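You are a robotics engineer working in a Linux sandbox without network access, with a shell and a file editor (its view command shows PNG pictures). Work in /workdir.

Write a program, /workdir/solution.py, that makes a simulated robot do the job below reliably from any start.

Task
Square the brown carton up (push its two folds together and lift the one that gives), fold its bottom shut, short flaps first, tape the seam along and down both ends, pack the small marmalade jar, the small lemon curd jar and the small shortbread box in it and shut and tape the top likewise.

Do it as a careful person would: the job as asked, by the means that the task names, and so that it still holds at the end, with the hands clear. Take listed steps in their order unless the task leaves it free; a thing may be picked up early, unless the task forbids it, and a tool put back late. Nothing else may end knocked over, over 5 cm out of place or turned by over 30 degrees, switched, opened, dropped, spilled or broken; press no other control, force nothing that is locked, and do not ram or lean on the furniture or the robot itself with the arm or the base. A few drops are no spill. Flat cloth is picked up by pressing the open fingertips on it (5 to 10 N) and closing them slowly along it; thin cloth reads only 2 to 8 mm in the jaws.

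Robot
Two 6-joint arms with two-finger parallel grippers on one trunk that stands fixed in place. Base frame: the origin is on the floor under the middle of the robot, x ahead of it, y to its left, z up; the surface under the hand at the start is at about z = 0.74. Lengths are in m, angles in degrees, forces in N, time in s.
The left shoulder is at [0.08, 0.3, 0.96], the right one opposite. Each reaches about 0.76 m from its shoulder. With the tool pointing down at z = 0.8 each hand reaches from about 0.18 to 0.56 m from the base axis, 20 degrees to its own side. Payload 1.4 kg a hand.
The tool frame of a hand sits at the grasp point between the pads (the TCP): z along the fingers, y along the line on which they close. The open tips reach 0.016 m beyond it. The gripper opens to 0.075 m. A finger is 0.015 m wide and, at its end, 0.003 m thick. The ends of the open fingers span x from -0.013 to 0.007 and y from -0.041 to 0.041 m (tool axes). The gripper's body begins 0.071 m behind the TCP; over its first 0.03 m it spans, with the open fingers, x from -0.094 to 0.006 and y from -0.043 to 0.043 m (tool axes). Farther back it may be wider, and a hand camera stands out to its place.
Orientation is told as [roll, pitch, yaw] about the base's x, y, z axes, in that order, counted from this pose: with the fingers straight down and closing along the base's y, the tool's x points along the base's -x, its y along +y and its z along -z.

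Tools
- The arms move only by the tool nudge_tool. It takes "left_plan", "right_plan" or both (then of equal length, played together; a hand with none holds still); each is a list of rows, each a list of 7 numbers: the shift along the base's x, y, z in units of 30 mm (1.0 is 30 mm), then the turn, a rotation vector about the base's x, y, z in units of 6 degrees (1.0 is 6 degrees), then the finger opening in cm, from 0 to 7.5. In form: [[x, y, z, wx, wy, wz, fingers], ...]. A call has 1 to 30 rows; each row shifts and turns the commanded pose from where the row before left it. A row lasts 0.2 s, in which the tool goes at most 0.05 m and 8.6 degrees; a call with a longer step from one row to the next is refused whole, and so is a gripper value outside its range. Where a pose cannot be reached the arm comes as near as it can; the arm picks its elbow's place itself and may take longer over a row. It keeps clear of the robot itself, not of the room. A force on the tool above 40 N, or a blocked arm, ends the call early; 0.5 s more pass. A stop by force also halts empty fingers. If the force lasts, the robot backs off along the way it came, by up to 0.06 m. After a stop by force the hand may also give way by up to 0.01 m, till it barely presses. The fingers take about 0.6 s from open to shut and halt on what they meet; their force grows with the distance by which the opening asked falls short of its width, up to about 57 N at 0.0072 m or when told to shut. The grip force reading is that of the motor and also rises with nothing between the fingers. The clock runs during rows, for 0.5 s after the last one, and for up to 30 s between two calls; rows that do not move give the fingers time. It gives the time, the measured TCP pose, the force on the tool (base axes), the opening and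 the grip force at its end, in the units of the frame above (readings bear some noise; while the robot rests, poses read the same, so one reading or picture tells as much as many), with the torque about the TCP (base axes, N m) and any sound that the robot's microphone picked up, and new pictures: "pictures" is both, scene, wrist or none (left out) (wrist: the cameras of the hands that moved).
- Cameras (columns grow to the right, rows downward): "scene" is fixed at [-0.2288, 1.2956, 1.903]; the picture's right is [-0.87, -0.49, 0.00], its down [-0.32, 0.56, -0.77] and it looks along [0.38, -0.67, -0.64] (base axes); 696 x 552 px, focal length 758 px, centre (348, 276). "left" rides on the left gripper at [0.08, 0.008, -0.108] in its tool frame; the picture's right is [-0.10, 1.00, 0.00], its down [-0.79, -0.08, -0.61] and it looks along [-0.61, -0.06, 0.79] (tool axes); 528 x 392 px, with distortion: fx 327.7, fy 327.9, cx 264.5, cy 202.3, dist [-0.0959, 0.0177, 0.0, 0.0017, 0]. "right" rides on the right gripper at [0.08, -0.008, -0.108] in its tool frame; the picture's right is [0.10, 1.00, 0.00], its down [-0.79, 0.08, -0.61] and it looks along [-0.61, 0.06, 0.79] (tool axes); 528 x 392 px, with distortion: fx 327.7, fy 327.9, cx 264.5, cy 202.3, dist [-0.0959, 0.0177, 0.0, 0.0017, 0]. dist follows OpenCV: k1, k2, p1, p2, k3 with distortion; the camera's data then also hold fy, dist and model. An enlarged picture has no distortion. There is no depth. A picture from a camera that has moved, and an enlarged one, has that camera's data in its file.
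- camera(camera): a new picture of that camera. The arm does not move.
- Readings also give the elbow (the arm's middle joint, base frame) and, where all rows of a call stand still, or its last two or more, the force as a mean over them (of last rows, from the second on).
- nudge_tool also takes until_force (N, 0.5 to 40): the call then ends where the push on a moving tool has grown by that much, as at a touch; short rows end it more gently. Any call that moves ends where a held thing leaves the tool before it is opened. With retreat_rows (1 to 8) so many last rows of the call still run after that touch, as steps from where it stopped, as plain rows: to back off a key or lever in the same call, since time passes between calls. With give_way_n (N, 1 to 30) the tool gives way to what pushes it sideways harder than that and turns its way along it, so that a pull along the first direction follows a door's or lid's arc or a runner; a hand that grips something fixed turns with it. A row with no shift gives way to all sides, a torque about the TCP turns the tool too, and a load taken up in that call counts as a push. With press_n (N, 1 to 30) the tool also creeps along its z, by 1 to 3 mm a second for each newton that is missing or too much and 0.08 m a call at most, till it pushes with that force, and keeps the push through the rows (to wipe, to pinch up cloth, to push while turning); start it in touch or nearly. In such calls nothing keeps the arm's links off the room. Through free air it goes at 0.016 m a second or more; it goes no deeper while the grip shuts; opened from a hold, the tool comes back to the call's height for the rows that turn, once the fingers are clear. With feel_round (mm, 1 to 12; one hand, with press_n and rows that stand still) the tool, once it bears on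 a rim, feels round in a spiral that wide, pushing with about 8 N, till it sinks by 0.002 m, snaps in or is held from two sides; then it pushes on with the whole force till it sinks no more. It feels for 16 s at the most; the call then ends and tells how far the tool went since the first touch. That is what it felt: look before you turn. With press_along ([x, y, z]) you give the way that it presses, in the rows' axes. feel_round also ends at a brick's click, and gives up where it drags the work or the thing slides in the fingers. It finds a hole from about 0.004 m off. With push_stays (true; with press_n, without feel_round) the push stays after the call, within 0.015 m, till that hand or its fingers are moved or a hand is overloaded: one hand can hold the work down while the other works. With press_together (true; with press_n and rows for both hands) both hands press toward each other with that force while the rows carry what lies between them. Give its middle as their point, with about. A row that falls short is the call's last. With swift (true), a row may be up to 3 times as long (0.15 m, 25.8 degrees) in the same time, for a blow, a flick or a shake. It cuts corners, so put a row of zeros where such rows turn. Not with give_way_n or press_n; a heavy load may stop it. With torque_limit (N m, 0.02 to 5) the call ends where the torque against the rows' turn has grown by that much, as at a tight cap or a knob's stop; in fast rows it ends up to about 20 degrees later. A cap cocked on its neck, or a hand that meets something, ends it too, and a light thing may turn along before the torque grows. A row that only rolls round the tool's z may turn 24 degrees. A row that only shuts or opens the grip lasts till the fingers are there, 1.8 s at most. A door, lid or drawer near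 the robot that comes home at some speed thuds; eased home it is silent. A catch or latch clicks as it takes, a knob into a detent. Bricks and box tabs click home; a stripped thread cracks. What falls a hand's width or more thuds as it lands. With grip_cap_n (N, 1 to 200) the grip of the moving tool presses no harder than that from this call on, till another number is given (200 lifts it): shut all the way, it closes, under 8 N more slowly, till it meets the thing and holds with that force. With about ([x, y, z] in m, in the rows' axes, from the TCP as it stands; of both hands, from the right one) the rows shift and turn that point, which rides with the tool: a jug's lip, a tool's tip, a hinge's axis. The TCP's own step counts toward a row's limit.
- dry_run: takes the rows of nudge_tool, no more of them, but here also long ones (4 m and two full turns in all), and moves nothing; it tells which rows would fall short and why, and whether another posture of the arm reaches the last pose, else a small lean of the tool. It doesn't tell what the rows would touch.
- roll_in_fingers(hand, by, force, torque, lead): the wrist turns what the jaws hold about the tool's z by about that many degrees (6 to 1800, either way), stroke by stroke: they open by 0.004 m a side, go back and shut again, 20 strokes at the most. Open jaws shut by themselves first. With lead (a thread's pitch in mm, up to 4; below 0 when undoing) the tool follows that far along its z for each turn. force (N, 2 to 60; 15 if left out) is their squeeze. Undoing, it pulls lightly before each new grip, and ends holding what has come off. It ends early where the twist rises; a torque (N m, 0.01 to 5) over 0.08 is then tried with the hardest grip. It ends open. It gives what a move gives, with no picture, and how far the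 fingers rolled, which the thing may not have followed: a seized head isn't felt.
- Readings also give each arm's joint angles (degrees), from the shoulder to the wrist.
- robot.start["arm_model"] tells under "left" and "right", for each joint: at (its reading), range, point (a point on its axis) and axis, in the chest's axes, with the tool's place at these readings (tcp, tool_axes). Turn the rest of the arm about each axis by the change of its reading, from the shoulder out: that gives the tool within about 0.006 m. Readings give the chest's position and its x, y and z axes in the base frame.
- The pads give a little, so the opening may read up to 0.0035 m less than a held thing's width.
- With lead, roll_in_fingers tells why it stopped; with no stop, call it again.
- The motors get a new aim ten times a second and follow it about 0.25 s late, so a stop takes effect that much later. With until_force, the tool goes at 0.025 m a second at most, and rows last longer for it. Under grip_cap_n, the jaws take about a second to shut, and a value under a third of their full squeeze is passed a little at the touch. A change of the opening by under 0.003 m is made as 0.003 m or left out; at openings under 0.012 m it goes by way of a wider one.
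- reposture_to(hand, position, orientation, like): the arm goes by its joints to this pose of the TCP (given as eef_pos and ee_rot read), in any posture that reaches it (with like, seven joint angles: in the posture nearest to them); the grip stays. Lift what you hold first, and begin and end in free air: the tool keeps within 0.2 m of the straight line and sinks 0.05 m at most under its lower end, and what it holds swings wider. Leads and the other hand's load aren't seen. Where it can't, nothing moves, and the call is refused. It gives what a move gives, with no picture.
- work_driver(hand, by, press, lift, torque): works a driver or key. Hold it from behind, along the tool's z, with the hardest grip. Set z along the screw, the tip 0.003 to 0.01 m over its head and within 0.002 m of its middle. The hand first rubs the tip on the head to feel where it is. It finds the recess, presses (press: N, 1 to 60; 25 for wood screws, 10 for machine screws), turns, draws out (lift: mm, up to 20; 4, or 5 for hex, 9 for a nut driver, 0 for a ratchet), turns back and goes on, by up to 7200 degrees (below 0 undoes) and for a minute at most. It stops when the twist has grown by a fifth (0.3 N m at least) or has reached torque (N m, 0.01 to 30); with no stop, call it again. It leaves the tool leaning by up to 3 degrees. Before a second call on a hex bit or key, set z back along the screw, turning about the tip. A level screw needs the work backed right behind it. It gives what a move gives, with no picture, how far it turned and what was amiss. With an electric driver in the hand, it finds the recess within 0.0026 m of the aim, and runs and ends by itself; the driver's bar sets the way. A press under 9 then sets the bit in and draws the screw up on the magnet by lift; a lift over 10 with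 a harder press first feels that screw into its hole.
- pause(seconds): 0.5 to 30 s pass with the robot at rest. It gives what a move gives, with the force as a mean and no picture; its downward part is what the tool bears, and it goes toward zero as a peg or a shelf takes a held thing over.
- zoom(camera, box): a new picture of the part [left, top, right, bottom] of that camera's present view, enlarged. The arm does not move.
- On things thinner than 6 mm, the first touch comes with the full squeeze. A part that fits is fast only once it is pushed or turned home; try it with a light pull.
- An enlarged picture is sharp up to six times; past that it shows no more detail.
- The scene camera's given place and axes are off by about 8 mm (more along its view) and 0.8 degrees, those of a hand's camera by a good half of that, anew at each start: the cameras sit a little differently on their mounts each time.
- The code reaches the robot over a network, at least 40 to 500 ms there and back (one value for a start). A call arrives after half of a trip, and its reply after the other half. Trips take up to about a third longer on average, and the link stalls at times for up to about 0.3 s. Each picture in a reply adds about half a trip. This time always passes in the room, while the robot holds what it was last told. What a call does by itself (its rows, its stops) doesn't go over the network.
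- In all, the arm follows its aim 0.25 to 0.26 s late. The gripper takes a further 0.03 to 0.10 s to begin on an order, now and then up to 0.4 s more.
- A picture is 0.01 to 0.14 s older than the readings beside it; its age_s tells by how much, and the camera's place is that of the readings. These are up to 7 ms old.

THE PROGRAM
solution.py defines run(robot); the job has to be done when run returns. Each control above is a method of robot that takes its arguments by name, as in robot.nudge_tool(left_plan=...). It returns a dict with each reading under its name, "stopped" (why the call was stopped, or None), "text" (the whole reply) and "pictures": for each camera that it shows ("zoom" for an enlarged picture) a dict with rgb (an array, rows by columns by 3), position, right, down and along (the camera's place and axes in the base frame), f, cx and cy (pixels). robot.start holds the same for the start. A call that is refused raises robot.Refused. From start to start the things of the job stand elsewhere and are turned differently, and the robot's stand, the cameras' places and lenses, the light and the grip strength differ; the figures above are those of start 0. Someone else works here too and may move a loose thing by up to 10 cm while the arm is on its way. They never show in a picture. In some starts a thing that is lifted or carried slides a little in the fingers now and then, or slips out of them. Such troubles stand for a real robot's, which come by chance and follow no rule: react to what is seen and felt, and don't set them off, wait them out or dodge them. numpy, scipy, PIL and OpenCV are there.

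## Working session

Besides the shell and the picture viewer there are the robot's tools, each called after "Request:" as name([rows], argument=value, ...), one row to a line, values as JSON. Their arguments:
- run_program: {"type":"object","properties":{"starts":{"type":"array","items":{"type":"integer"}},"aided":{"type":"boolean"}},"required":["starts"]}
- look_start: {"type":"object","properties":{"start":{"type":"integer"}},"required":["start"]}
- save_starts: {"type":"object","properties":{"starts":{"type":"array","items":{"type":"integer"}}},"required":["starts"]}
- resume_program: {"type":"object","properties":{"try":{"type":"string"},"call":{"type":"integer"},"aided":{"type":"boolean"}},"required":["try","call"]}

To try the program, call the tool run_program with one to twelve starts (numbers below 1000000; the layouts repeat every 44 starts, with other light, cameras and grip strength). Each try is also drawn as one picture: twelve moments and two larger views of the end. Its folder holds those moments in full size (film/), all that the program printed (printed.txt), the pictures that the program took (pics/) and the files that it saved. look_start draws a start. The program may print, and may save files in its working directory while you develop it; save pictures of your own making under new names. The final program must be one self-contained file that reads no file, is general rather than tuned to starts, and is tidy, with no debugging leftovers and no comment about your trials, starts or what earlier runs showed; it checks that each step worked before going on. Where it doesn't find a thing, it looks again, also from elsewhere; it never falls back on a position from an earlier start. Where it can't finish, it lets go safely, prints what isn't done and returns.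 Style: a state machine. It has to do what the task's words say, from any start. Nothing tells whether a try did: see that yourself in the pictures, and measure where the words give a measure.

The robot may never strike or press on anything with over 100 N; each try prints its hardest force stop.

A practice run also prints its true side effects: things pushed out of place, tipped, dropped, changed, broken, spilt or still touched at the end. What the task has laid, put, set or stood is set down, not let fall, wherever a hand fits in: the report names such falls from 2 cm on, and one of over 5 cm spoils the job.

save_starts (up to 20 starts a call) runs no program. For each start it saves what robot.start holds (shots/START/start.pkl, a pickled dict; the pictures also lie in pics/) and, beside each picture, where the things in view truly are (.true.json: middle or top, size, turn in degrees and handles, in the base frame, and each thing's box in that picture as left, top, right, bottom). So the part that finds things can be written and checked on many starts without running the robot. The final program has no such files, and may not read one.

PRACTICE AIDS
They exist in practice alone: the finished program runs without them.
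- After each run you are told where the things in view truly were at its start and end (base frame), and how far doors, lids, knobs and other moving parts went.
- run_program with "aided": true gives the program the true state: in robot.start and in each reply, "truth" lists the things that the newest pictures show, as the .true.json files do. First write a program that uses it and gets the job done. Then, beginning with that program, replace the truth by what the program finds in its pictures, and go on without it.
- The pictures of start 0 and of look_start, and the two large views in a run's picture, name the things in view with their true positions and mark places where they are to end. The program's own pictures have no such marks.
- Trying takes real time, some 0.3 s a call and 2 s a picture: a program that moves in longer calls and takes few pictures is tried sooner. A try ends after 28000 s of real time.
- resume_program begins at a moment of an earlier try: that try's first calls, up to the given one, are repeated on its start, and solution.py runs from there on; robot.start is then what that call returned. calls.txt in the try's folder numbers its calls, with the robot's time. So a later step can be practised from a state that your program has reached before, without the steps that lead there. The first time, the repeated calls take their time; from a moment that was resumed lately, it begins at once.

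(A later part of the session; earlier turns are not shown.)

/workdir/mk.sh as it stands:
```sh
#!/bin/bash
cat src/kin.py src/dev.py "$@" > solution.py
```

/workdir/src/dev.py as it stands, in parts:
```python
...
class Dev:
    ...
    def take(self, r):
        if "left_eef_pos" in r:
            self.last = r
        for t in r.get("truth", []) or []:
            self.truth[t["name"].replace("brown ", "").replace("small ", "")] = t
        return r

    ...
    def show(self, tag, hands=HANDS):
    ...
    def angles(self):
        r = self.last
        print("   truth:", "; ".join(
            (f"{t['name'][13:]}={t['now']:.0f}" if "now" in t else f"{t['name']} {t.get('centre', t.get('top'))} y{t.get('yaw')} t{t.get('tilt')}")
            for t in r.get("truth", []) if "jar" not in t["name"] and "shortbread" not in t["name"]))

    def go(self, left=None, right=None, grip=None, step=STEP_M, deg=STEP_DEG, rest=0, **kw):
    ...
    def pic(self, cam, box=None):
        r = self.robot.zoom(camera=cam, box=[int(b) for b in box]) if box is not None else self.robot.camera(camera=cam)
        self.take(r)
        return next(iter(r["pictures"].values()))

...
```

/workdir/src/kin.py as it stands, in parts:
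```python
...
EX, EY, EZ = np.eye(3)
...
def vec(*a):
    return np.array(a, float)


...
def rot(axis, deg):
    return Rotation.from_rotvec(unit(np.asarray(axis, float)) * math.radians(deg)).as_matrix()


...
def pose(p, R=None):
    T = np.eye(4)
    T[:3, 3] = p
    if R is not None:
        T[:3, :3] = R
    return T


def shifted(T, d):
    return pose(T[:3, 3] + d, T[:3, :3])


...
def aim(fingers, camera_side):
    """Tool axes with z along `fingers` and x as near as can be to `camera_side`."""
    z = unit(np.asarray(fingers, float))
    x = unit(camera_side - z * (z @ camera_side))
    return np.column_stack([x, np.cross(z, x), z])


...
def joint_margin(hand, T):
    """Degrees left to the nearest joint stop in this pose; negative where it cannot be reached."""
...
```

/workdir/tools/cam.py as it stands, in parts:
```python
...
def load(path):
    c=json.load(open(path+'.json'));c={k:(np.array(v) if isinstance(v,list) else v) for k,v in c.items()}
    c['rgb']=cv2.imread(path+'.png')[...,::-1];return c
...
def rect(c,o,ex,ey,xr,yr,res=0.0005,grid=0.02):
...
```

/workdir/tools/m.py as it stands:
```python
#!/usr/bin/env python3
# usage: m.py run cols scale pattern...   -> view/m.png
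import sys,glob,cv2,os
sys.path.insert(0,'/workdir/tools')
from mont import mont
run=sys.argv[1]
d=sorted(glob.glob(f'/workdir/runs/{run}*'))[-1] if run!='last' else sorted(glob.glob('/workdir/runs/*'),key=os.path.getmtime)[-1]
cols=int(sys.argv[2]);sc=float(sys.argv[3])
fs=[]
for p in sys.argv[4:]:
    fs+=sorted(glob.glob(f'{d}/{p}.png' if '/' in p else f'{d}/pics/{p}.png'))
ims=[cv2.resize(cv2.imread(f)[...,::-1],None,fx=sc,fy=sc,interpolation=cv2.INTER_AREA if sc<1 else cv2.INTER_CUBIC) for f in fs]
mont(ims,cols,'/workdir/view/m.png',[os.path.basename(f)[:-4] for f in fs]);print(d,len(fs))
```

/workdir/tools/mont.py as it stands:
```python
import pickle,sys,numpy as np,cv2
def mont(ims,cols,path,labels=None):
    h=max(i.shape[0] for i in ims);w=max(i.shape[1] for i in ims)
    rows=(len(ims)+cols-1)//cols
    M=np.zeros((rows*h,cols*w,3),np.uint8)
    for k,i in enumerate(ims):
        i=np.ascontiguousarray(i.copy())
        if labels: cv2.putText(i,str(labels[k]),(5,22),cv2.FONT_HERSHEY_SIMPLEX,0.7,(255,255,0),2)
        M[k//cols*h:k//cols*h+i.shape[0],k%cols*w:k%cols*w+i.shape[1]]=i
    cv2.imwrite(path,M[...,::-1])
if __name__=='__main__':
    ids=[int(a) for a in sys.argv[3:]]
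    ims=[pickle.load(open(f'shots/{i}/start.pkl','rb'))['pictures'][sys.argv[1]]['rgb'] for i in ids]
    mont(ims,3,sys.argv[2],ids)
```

Request:
run_program(starts=[2])

```text
start 2: the program ran to its end; ended at 11 s after 8 calls; force stops 0; side effects: none; picture: runs/008_start2/film.png
truly, at the start (base frame, m): brown carton middle [0.297, 0.119, 0.742], turned -80.0 degrees; small marmalade jar middle [0.463, 0.412, 0.771], turned -5.0 degrees; brown carton inside top [0.258, 0.112, 0.813], turned -80.0 degrees; small lemon curd jar middle [0.306, 0.409, 0.771], turned -149.0 degrees; small shortbread box middle [0.487, -0.15, 0.76], turned 170.0 degrees; brown carton back bottom flap middle [0.241, -0.033, 0.751], turned to 0.0 degrees (shut 90.0, open 0.0); brown carton back wall middle [0.321, -0.019, 0.751], turned to 178.0 degrees (shut 90.0, open 0.0); brown carton back top flap middle [0.401, -0.005, 0.751], turned to 0.0 degrees (shut 90.0, open 0.0); brown carton left wall middle [0.292, 0.149, 0.748], turned to 2.0 degrees (shut 90.0, open 0.0); brown carton left top flap middle [0.369, 0.162, 0.748], turned to 0.0 degrees (shut 90.0, open 0.0); brown carton front bottom flap middle [0.217, 0.105, 0.742], turned to 0.0 degrees (shut 90.0, open 0.0); brown carton left bottom flap middle [0.216, 0.135, 0.748], turned to 0.0 degrees (shut 90.0, open 0.0); brown carton front top flap middle [0.378, 0.133, 0.742], turned to 0.0 degrees (shut 90.0, open 0.0); red tape gun middle [0.407, -0.318, 0.769], turned 9.0 degrees; carton leaflet middle [0.682, 0.189, 0.873], turned -95.0 degrees
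truly, at the end (base frame, m): brown carton middle [0.297, 0.119, 0.742], turned -80.0 degrees; small marmalade jar middle [0.463, 0.412, 0.771], turned -5.0 degrees; brown carton inside top [0.258, 0.112, 0.813], turned -80.0 degrees; small lemon curd jar middle [0.306, 0.409, 0.771], turned -149.0 degrees; small shortbread box middle [0.487, -0.15, 0.76], turned 170.0 degrees; brown carton back bottom flap middle [0.241, -0.033, 0.751], turned to 0.0 degrees (shut 90.0, open 0.0); brown carton back wall middle [0.321, -0.019, 0.751], turned to 178.0 degrees (shut 90.0, open 0.0); brown carton back top flap middle [0.401, -0.005, 0.751], turned to 0.0 degrees (shut 90.0, open 0.0); brown carton front bottom flap middle [0.217, 0.105, 0.742], turned to 0.0 degrees (shut 90.0, open 0.0); brown carton left bottom flap middle [0.216, 0.135, 0.748], turned to 0.0 degrees (shut 90.0, open 0.0); brown carton left wall middle [0.292, 0.149, 0.748], turned to 2.0 degrees (shut 90.0, open 0.0); brown carton front top flap middle [0.378, 0.133, 0.742], turned to 0.0 degrees (shut 90.0, open 0.0); brown carton left top flap middle [0.369, 0.162, 0.748], turned to 0.0 degrees (shut 90.0, open 0.0); carton leaflet middle [0.682, 0.189, 0.873], turned -95.0 degrees; red tape gun middle [0.407, -0.318, 0.769], turned 9.0 degrees
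truly, parts that move: brown carton back bottom flap turns from 90 (shut) to 0 (open) degrees: 0 at the start, 0 to 0 on the way, 0 at the end; brown carton back wall turns from 90 (shut) to 0 (open) degrees: 178 at the start, 178 to 178 on the way, 178 at the end; brown carton back top flap turns from 90 (shut) to 0 (open) degrees: 0 at the start, 0 to 0 on the way, 0 at the end; brown carton left wall turns from 90 (shut) to 0 (open) degrees: 2 at the start, 2 to 2 on the way, 2 at the end; brown carton left top flap turns from 90 (shut) to 0 (open) degrees: 0 at the start, 0 to 0 on the way, 0 at the end; brown carton front bottom flap turns from 90 (shut) to 0 (open) degrees: 0 at the start, 0 to 0 on the way, 0 at the end; brown carton left bottom flap turns from 90 (shut) to 0 (open) degrees: 0 at the start, 0 to 0 on the way, 0 at the end; brown carton front top flap turns from 90 (shut) to 0 (open) degrees: 0 at the start, 0 to 0 on the way, 0 at the end
side -13.8695259236611
side t=1.9 l p=[0.3963 0.3869 0.9333] rot=[27.0, 1.0, 30.5] err_mm=[-23.7 -33.1   3.3] derr=[-8.1 -4.4 -9. ] F=[-13.1, -1.0, -3.1] w=0.075
   >> None ['left hand out of reach, approached as far as the arm can: row 6 (row 6: joint 4 at its end (1 is at the shoulder); short by 0.01 m and 3.0 degrees)']
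side -13.8695259236611
side t=4.2 l p=[0.395  0.3878 0.9365] rot=[27.8, 1.0, 31.2] err_mm=[-25.  -32.2   6.5] derr=[-7.4 -4.  -8.3] F=[-11.1, -1.3, -2.1] w=0.0
front -6.942726031028073
front t=8.3 l p=[0.3973 0.3929 0.9257] rot=[2.2, -37.7, 116.0] err_mm=[-22.7 -27.1  -4.3] derr=[  0.4   2.3 -12.3] F=[11.5, 0.8, 0.5] w=0.0
front -6.942726031028073
front t=10.6 l p=[0.3973 0.3929 0.9257] rot=[2.1, -37.8, 116.3] err_mm=[-22.7 -27.1  -4.3] derr=[  0.5   2.3 -12. ] F=[8.4, 0.4, 0.5] w=0.0747
```

```bash
cd /workdir; cat > /tmp/a.py <<'E'
import sys,pickle,glob;sys.path[:0]=['tools','src']
from cam import *;from kin import *;from mont import mont
d=sorted(glob.glob('runs/*'))[-1];ims=[]
for n in ('side7.5','side0','front0','front7.5'):
    T,c=pickle.load(open(f'{d}/{n}.pkl','rb'))
    ims.append(rect(c,T[:3,3],T[:3,0] if 'side' in n else T[:3,1],-T[:3,2],(-0.13,0.13),(-0.04,0.22),0.0005))
mont(ims,4,'view/m.png')
E
python3 /tmp/a.py
```

```text
(no output)
```

View /workdir/view/m.png

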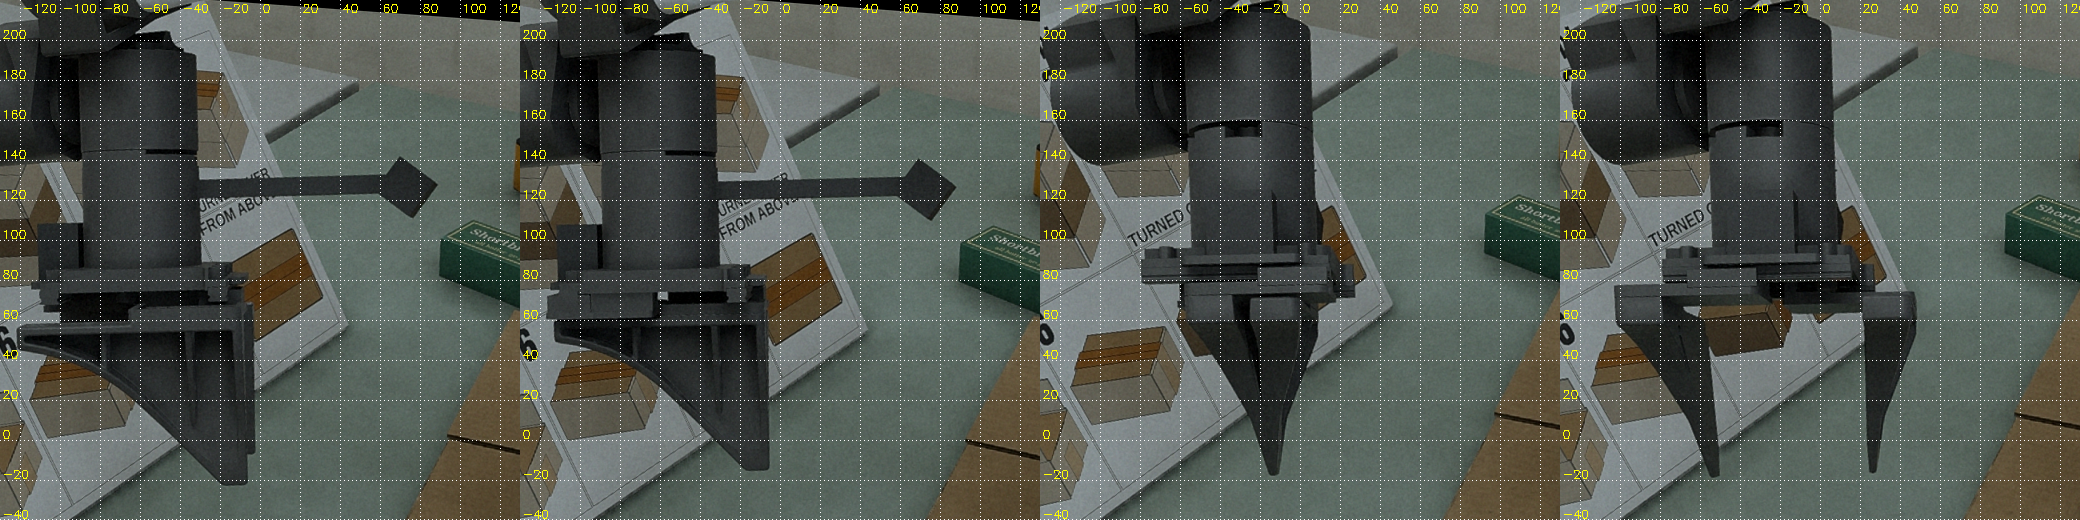

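```bash
cd /workdir
cat > exp/e4.py <<'E'
TIP=0.016
def tip(p,R): return pose(p-R[:,2]*TIP,R)
def run(robot):
    d=Dev(robot)
    c=d.truth['carton']; u=rot(EZ,c['yaw'])@EX; w=np.cross(EZ,u); C=vec(c['centre'][0],c['centre'][1],0.74)
    LF=C-0.1*u; H=C+0.1*u
    RL=aim(-EZ*math.cos(math.radians(50))+u*math.sin(math.radians(50)),-w)
    def RR(b): return aim(-EZ*math.cos(math.radians(b))-u*math.sin(math.radians(b)),-w)
    L0=tip(LF-0.025*u+EZ*0.05,RL); R0=tip(H+0.165*u+EZ*0.05,RR(30))
    print(joint_margin('left',L0),joint_margin('right',R0))
    d.go(left=[shifted(L0,EZ*0.1),L0],right=[shifted(R0,EZ*0.1),R0],grip=0); d.show('above')
    L1=shifted(L0,-EZ*0.058); R1=shifted(R0,-EZ*0.058)
    d.go(left=L1,right=R1,step=0.01,pictures='both'); d.show('down')
    L2=shifted(L1,u*0.025); R2=shifted(R1,-u*0.025)
    d.go(left=L2,right=R2,step=0.005,pictures='scene'); d.show('in'); d.angles()
    d.go(right=shifted(R2,-u*0.012),step=0.004,pictures='scene'); d.show('in2'); d.angles()
    def arc(a,r): return tip(H+r*(u*math.cos(math.radians(a))+EZ*math.sin(math.radians(a))),RR(30+a*0.25))
    a0=0
    for a1 in (10,30,60,90,110):
        d.go(right=[arc(a,0.128-min(a,40)*0.0003) for a in np.arange(a0+2.5,a1+0.1,2.5)],pictures='scene'); d.show(f'a{a1}'); d.angles(); a0=a1
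    d.go(right=shifted(d.cmd['right'],u*0.1),step=0.01,pictures='scene'); d.show('rel'); d.angles()
    d.take(robot.pause(seconds=10)); d.pic('scene'); d.angles()
E
./mk.sh exp/e4.py
```

```text
(no output)
```

Request:
run_program(starts=[2], aided=true)

```text
start 2: the program ran to its end; ended at 35 s after 12 calls; force stops 0; side effects: none; picture: runs/009_start2/film.png
truly, at the start (base frame, m): brown carton middle [0.297, 0.119, 0.742], turned -80.0 degrees; small marmalade jar middle [0.463, 0.412, 0.771], turned -5.0 degrees; brown carton inside top [0.258, 0.112, 0.813], turned -80.0 degrees; small lemon curd jar middle [0.306, 0.409, 0.771], turned -149.0 degrees; small shortbread box middle [0.487, -0.15, 0.76], turned 170.0 degrees; brown carton back bottom flap middle [0.241, -0.033, 0.751], turned to 0.0 degrees (shut 90.0, open 0.0); brown carton back wall middle [0.321, -0.019, 0.751], turned to 178.0 degrees (shut 90.0, open 0.0); brown carton back top flap middle [0.401, -0.005, 0.751], turned to 0.0 degrees (shut 90.0, open 0.0); brown carton left wall middle [0.292, 0.149, 0.748], turned to 2.0 degrees (shut 90.0, open 0.0); brown carton left top flap middle [0.369, 0.162, 0.748], turned to 0.0 degrees (shut 90.0, open 0.0); brown carton front bottom flap middle [0.217, 0.105, 0.742], turned to 0.0 degrees (shut 90.0, open 0.0); brown carton left bottom flap middle [0.216, 0.135, 0.748], turned to 0.0 degrees (shut 90.0, open 0.0); brown carton front top flap middle [0.378, 0.133, 0.742], turned to 0.0 degrees (shut 90.0, open 0.0); red tape gun middle [0.407, -0.318, 0.769], turned 9.0 degrees; carton leaflet middle [0.682, 0.189, 0.873], turned -95.0 degrees
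truly, at the end (base frame, m): brown carton middle [0.297, 0.119, 0.742], turned -80.0 degrees; small marmalade jar middle [0.463, 0.412, 0.771], turned -5.0 degrees; brown carton inside top [0.258, 0.112, 0.813], turned -80.0 degrees; small lemon curd jar middle [0.306, 0.409, 0.771], turned -149.0 degrees; small shortbread box middle [0.487, -0.15, 0.76], turned 170.0 degrees; brown carton left wall middle [0.292, 0.149, 0.748], turned to 2.0 degrees (shut 90.0, open 0.0); brown carton left top flap middle [0.369, 0.162, 0.748], turned to 0.0 degrees (shut 90.0, open 0.0); brown carton left bottom flap middle [0.216, 0.135, 0.748], turned to 0.0 degrees (shut 90.0, open 0.0); brown carton back wall middle [0.321, -0.019, 0.751], turned to 178.0 degrees (shut 90.0, open 0.0); brown carton front top flap middle [0.378, 0.133, 0.742], turned to 0.0 degrees (shut 90.0, open 0.0); brown carton front bottom flap middle [0.217, 0.105, 0.742], turned to 0.0 degrees (shut 90.0, open 0.0); brown carton back top flap middle [0.401, -0.005, 0.751], turned to 0.0 degrees (shut 90.0, open 0.0); brown carton right top flap middle [0.403, -0.036, 0.744], turned to -0.0 degrees (shut 90.0, open 0.0); brown carton back bottom flap middle [0.241, -0.033, 0.751], turned to 0.0 degrees (shut 90.0, open 0.0); red tape gun middle [0.407, -0.318, 0.769], turned 9.0 degrees; carton leaflet middle [0.682, 0.189, 0.873], turned -95.0 degrees
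truly, parts that move: brown carton back bottom flap turns from 90 (shut) to 0 (open) degrees: 0 at the start, 0 to 0 on the way, 0 at the end; brown carton back wall turns from 90 (shut) to 0 (open) degrees: 178 at the start, 178 to 178 on the way, 178 at the end; brown carton back top flap turns from 90 (shut) to 0 (open) degrees: 0 at the start, 0 to 0 on the way, 0 at the end; brown carton left wall turns from 90 (shut) to 0 (open) degrees: 2 at the start, 2 to 2 on the way, 2 at the end; brown carton left top flap turns from 90 (shut) to 0 (open) degrees: 0 at the start, 0 to 0 on the way, 0 at the end; brown carton front bottom flap turns from 90 (shut) to 0 (open) degrees: 0 at the start, 0 to 0 on the way, 0 at the end; brown carton left bottom flap turns from 90 (shut) to 0 (open) degrees: 0 at the start, 0 to 0 on the way, 0 at the end; brown carton front top flap turns from 90 (shut) to 0 (open) degrees: 0 at the start, 0 to 0 on the way, 0 at the end
[-2.3  2.2 -0.3] F=[0.7, -1.2, -4.0] w=0.0
   truth: brown carton [0.297, 0.119, 0.742] y-80.0 t0; brown carton inside [0.258, 0.112, 0.813] y-80.0 tNone; left wall=2; left top flap=0; left bottom flap=0; right wall=2; back wall=178; right bottom flap=-0; back bottom flap=0; front top flap=0; front bottom flap=0; back top flap=0; red tape gun [0.407, -0.318, 0.769] y9.0 t0
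a90 t=18.2 l p=[0.2767 0.2331 0.7967] rot=[-49.1, 0.6, 9.7] err_mm=[-0.8  3.5 54.4] derr=[ 0.8  0.7 -0.3] F=[2.5, 3.9, -1.6] w=0.0
a90 t=18.2 r p=[0.3174 0.002  0.9047] rot=[51.0, 0.9, 9.5] err_mm=[ 0.8 -6.  39. ] derr=[-1.6  0.6 -0.5] F=[4.1, 0.3, -1.3] w=0.0
   truth: brown carton [0.297, 0.119, 0.742] y-80.0 t0; brown carton inside [0.258, 0.112, 0.813] y-80.0 tNone; left wall=2; left top flap=0; left bottom flap=0; back wall=178; front top flap=0; front bottom flap=0; right wall=2; back top flap=0; back bottom flap=0; right bottom flap=-0; red tape gun [0.407, -0.318, 0.769] y9.0 t0
a110 t=20.7 l p=[0.2766 0.233  0.7967] rot=[-49.2, 0.7, 9.7] err_mm=[-0.9  3.4 54.4] derr=[ 0.7  0.8 -0.3] F=[3.4, 3.9, -1.1] w=0.0
a110 t=20.7 r p=[0.3168 0.0441 0.916 ] rot=[57.1, -1.8, 9.5] err_mm=[ 7.  -2.2 58.4] derr=[-0.1 -1.8 -0.5] F=[1.6, -1.0, 4.1] w=0.0
   truth: brown carton [0.297, 0.119, 0.742] y-80.0 t0; brown carton inside [0.258, 0.112, 0.813] y-80.0 tNone; left wall=2; left top flap=0; left bottom flap=0; front top flap=0; front bottom flap=0; back wall=178; back top flap=0; right wall=2; back bottom flap=0; right bottom flap=-0; carton leaflet [0.682, 0.189, 0.873] y-95.0 t0
rel t=23.6 l p=[0.2764 0.2328 0.7966] rot=[-49.2, 0.7, 9.7] err_mm=[-1.1  3.2 54.3] derr=[ 0.7  0.8 -0.3] F=[3.2, 4.3, -1.9] w=0.0
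rel t=23.6 r p=[ 0.329  -0.0495  0.8987] rot=[56.6, 0.3, 9.6] err_mm=[ 1.8  2.7 41.1] derr=[-0.9  0.1 -0.4] F=[3.4, 2.5, -2.1] w=0.0
   truth: brown carton [0.297, 0.119, 0.742] y-80.0 t0; brown carton inside [0.258, 0.112, 0.813] y-80.0 tNone; left wall=2; left top flap=0; left bottom flap=0; back wall=178; right wall=2; front top flap=0; front bottom flap=0; back top flap=0; back bottom flap=0; right bottom flap=-0; red tape gun [0.407, -0.318, 0.769] y9.0 t0
   truth: brown carton [0.297, 0.119, 0.742] y-80.0 t0; brown carton inside [0.258, 0.112, 0.813] y-80.0 tNone; left wall=2; left top flap=0; left bottom flap=0; back wall=178; right wall=2; front top flap=0; front bottom flap=0; back top flap=0; back bottom flap=0; right bottom flap=-0; red tape gun [0.407, -0.318, 0.769] y9.0 t0
```

```bash
cd /workdir; cat $(ls -d runs/* | tail -1)/printed.txt; tools/m.py last 4 0.72 '*_scene'
```

```text
38.2300345842047 53.706584966095114
above t=2.7 l p=[0.2701 0.2546 0.8063] rot=[-49.1, 2.1, 9.9] err_mm=[-3.1  0.4  6. ] derr=[ 0.5  2.2 -0.1] F=[1.7, 0.2, 3.9] w=0.0
above t=2.7 r p=[ 0.3418 -0.1504  0.8118] rot=[28.9, 1.0, 9.9] err_mm=[-2.6 -0.5  7.9] derr=[-1.3  0.8 -0.1] F=[1.3, 1.8, 3.7] w=0.0
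down t=3.6 l p=[0.2752 0.2562 0.803 ] rot=[-48.9, 0.3, 9.9] err_mm=[ 2.   2.  60.7] derr=[ 1.   0.5 -0.1] F=[0.7, -1.1, 5.3] w=0.0
down t=3.6 r p=[ 0.3484 -0.1489  0.8028] rot=[29.1, -0.5, 9.9] err_mm=[ 4.   1.  56.9] derr=[-0.8 -0.6 -0.1] F=[0.5, 0.6, 3.7] w=0.0
   >> None ["left hand out of reach, approached as far as the arm can: row 1 (row 1: the arm would meet the robot's body; short by 0.008 m and 0.0 degrees)"]
in t=5.8 l p=[0.2768 0.234  0.7969] rot=[-49.1, 0.6, 9.6] err_mm=[-0.7  4.4 54.6] derr=[ 0.8  0.7 -0.4] F=[3.1, 4.4, -1.0] w=0.0
in t=5.8 r p=[ 0.3464 -0.1285  0.8012] rot=[29.4, -1.3, 10.3] err_mm=[ 6.3 -3.3 55.3] derr=[-0.4 -1.4  0.3] F=[1.0, -0.5, 3.5] w=0.0
   truth: brown carton [0.297, 0.119, 0.742] y-80.0 t0; brown carton inside [0.258, 0.112, 0.813] y-80.0 tNone; left wall=2; right wall=2; left top flap=0; back wall=178; left bottom flap=0; right bottom flap=-0; back top flap=0; front top flap=0; back bottom flap=0; front bottom flap=0; red tape gun [0.407, -0.318, 0.769] y9.0 t0
in2 t=7.2 l p=[0.2776 0.234  0.7968] rot=[-49.1, 0.5, 9.8] err_mm=[ 0.1  4.4 54.5] derr=[ 0.8  0.6 -0.2] F=[3.3, 5.0, -0.5] w=0.0
in2 t=7.2 r p=[ 0.3438 -0.1166  0.8014] rot=[29.6, -1.2, 10.2] err_mm=[ 5.8 -3.2 55.5] derr=[-0.2 -1.3  0.2] F=[0.9, -1.1, 3.6] w=0.0
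   truth: brown carton [0.297, 0.119, 0.742] y-80.0 t0; brown carton inside [0.258, 0.112, 0.813] y-80.0 tNone; right wall=2; left wall=2; back wall=178; right bottom flap=-0; left top flap=0; left bottom flap=0; back top flap=0; back bottom flap=0; front top flap=0; front bottom flap=0; red tape gun [0.407, -0.318, 0.769] y9.0 t0
a10 t=8.9 l p=[0.2774 0.2339 0.7968] rot=[-49.1, 0.6, 9.8] err_mm=[-0.1  4.3 54.5] derr=[ 0.8  0.7 -0.2] F=[2.5, 4.7, -0.6] w=0.0
a10 t=8.9 r p=[ 0.3363 -0.1142  0.8099] rot=[31.3, 0.6, 10.2] err_mm=[-0.9 -5.  34.7] derr=[-1.3  0.4  0.2] F=[3.0, 0.2, -4.3] w=0.0
   truth: brown carton [0.297, 0.119, 0.742] y-80.0 t0; brown carton inside [0.258, 0.112, 0.813] y-80.0 tNone; right wall=2; left wall=2; back wall=178; right bottom flap=-0; left top flap=0; left bottom flap=0; back bottom flap=0; back top flap=0; front top flap=0; front bottom flap=0; red tape gun [0.407, -0.318, 0.769] y9.0 t0
a30 t=11.4 l p=[0.2772 0.2337 0.7968] rot=[-49.1, 0.6, 9.8] err_mm=[-0.3  4.1 54.5] derr=[ 0.8  0.7 -0.2] F=[2.2, 4.3, -0.8] w=0.0
a30 t=11.4 r p=[ 0.3297 -0.0988  0.8434] rot=[35.9, 1.6, 10.1] err_mm=[-4.3 -8.2 31.2] derr=[-1.9  1.3  0.1] F=[0.3, -1.2, -6.7] w=0.0
   truth: brown carton [0.297, 0.119, 0.742] y-80.0 t0; brown carton inside [0.258, 0.112, 0.813] y-80.0 tNone; left wall=2; right wall=2; back wall=178; left top flap=0; left bottom flap=0; right bottom flap=-0; back bottom flap=0; back top flap=0; front top flap=0; front bottom flap=0; red tape gun [0.407, -0.318, 0.769] y9.0 t0
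a60 t=14.7 l p=[0.277  0.2334 0.7967] rot=[-49.1, 0.6, 9.7] err_mm=[-0.5  3.8 54.4] derr=[ 0.8  0.7 -0.3] F=[2.9, 3.8, -0.6] w=0.0
a60 t=14.7 r p=[ 0.3203 -0.0569  0.883 ] rot=[43.1, 2.6, 9.7] err_mm=[-6.1 -9.2 31.2] derr=[-2.3  2.2 -0.3] F=[0.7, -1.2, -4.0] w=0.0
   truth: brown carton [0.297, 0.119, 0.742] y-80.0 t0; brown carton inside [0.258, 0.112, 0.813] y-80.0 tNone; left wall=2; left top flap=0; left bottom flap=0; right wall=2; back wall=178; right bottom flap=-0; back bottom flap=0; front top flap=0; front bottom flap=0; back top flap=0; red tape gun [0.407, -0.318, 0.769] y9.0 t0
a90 t=18.2 l p=[0.2767 0.2331 0.7967] rot=[-49.1, 0.6, 9.7] err_mm=[-0.8  3.5 54.4] derr=[ 0.8  0.7 -0.3] F=[2.5, 3.9, -1.6] w=0.0
a90 t=18.2 r p=[0.3174 0.002  0.9047] rot=[51.0, 0.9, 9.5] err_mm=[ 0.8 -6.  39. ] derr=[-1.6  0.6 -0.5] F=[4.1, 0.3, -1.3] w=0.0
   truth: brown carton [0.297, 0.119, 0.742] y-80.0 t0; brown carton inside [0.258, 0.112, 0.813] y-80.0 tNone; left wall=2; left top flap=0; left bottom flap=0; back wall=178; front top flap=0; front bottom flap=0; right wall=2; back top flap=0; back bottom flap=0; right bottom flap=-0; red tape gun [0.407, -0.318, 0.769] y9.0 t0
a110 t=20.7 l p=[0.2766 0.233  0.7967] rot=[-49.2, 0.7, 9.7] err_mm=[-0.9  3.4 54.4] derr=[ 0.7  0.8 -0.3] F=[3.4, 3.9, -1.1] w=0.0
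a110 t=20.7 r p=[0.3168 0.0441 0.916 ] rot=[57.1, -1.8, 9.5] err_mm=[ 7.  -2.2 58.4] derr=[-0.1 -1.8 -0.5] F=[1.6, -1.0, 4.1] w=0.0
   truth: brown carton [0.297, 0.119, 0.742] y-80.0 t0; brown carton inside [0.258, 0.112, 0.813] y-80.0 tNone; left wall=2; left top flap=0; left bottom flap=0; front top flap=0; front bottom flap=0; back wall=178; back top flap=0; right wall=2; back bottom flap=0; right bottom flap=-0; carton leaflet [0.682, 0.189, 0.873] y-95.0 t0
rel t=23.6 l p=[0.2764 0.2328 0.7966] rot=[-49.2, 0.7, 9.7] err_mm=[-1.1  3.2 54.3] derr=[ 0.7  0.8 -0.3] F=[3.2, 4.3, -1.9] w=0.0
rel t=23.6 r p=[ 0.329  -0.0495  0.8987] rot=[56.6, 0.3, 9.6] err_mm=[ 1.8  2.7 41.1] derr=[-0.9  0.1 -0.4] F=[3.4, 2.5, -2.1] w=0.0
   truth: brown carton [0.297, 0.119, 0.742] y-80.0 t0; brown carton inside [0.258, 0.112, 0.813] y-80.0 tNone; left wall=2; left top flap=0; left bottom flap=0; back wall=178; right wall=2; front top flap=0; front bottom flap=0; back top flap=0; back bottom flap=0; right bottom flap=-0; red tape gun [0.407, -0.318, 0.769] y9.0 t0
   truth: brown carton [0.297, 0.119, 0.742] y-80.0 t0; brown carton inside [0.258, 0.112, 0.813] y-80.0 tNone; left wall=2; left top flap=0; left bottom flap=0; back wall=178; right wall=2; front top flap=0; front bottom flap=0; back top flap=0; back bottom flap=0; right bottom flap=-0; red tape gun [0.407, -0.318, 0.769] y9.0 t0
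/workdir/runs/009_start2 11
```

View /workdir/view/m.png

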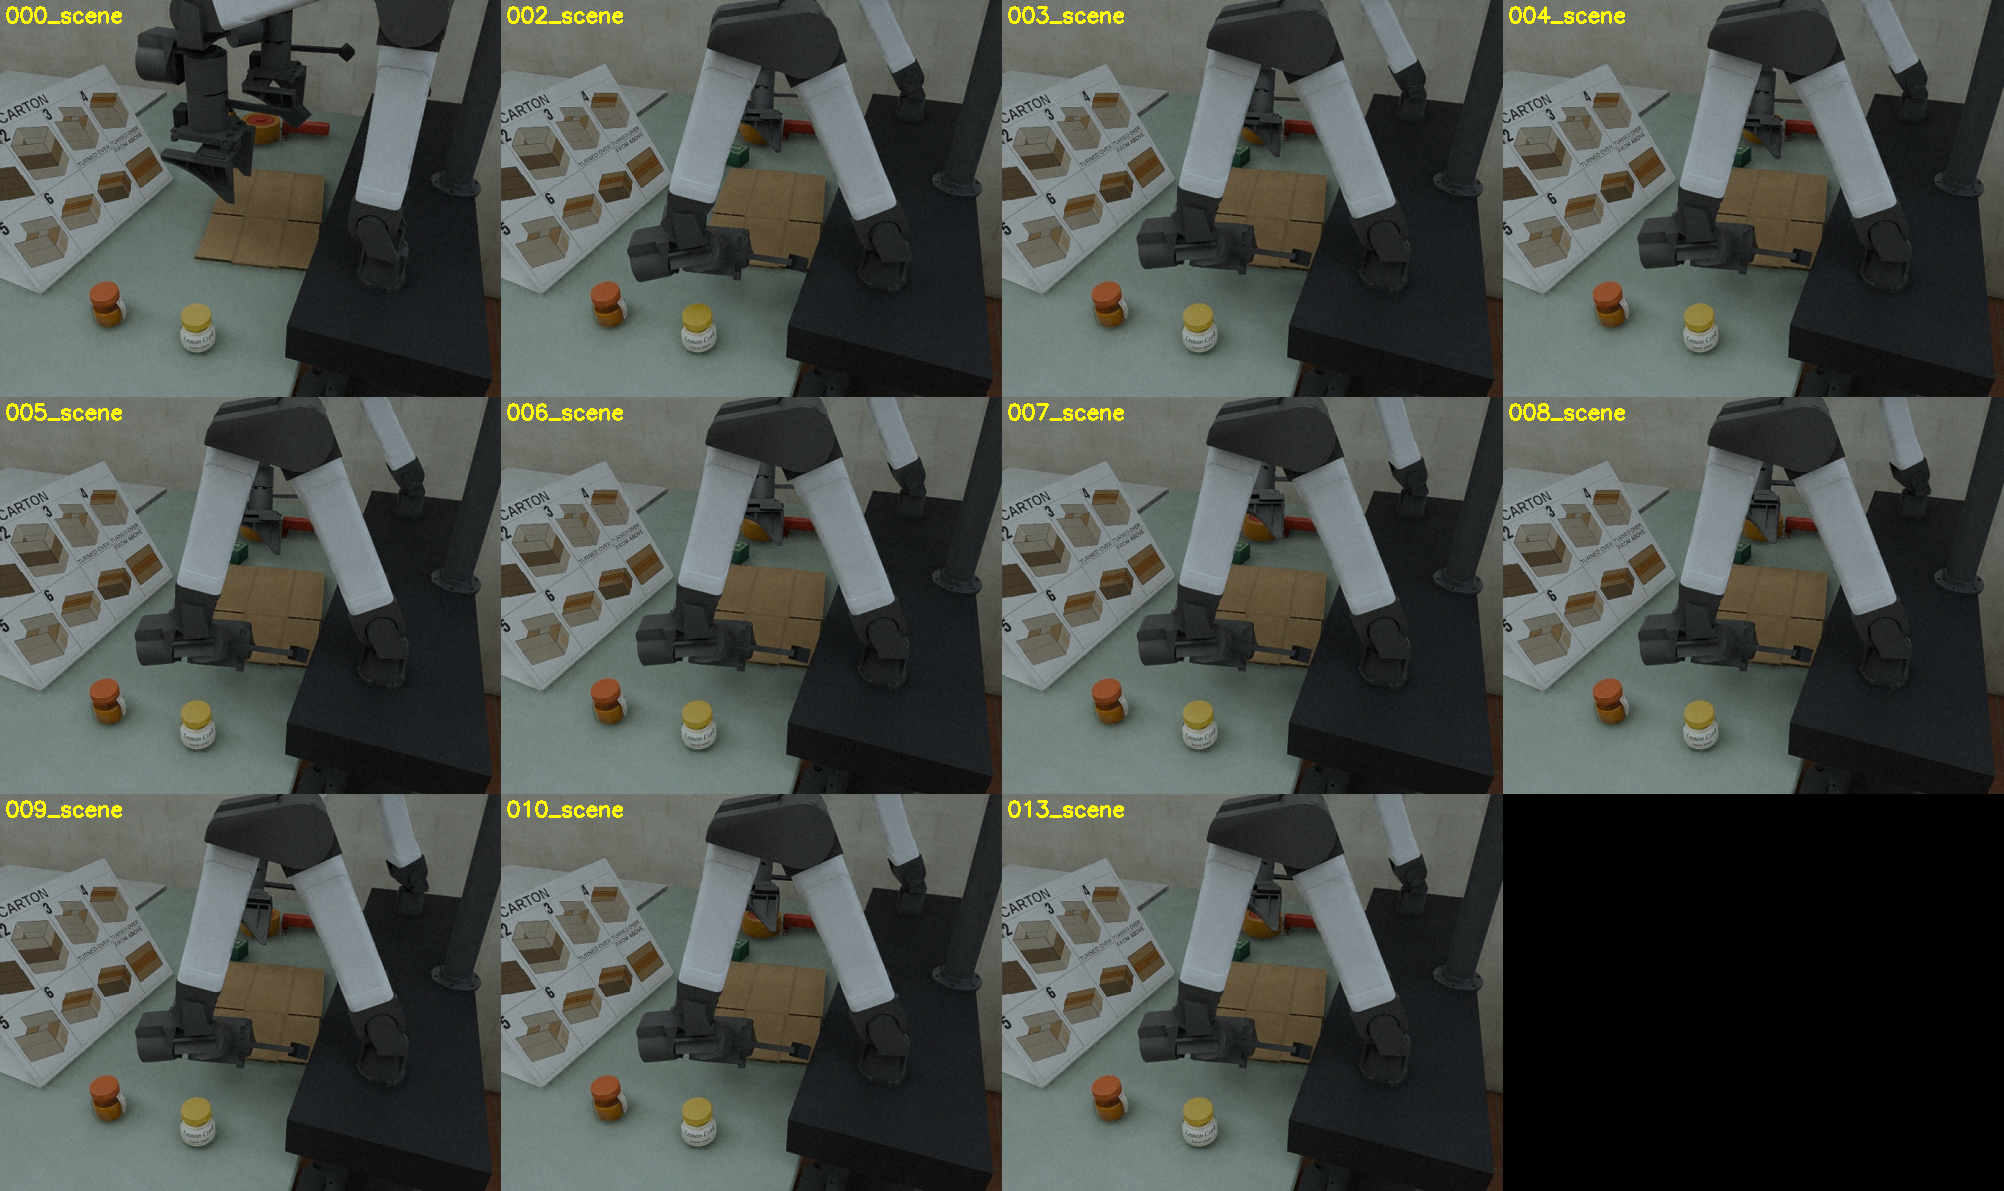

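```bash
cd /workdir; cat > /tmp/a.py <<'E'
import sys,pickle,glob;sys.path[:0]=['tools','src']
from cam import *;from kin import *;from mont import mont
for k,ids in enumerate((range(0,24),range(24,44))):
    ims=[]
    for i in ids:
        c=pickle.load(open(f'shots/{i}/start.pkl','rb'))['pictures']['scene']
        ims.append(rect(c,[0,0,0.74],-EY,EX,(-0.7,0.75),(0.0,0.9),0.0036,0.1))
    mont(ims,5,f'view/l{k}.png',list(ids))
E
python3 /tmp/a.py
```

```text
(no output)
```

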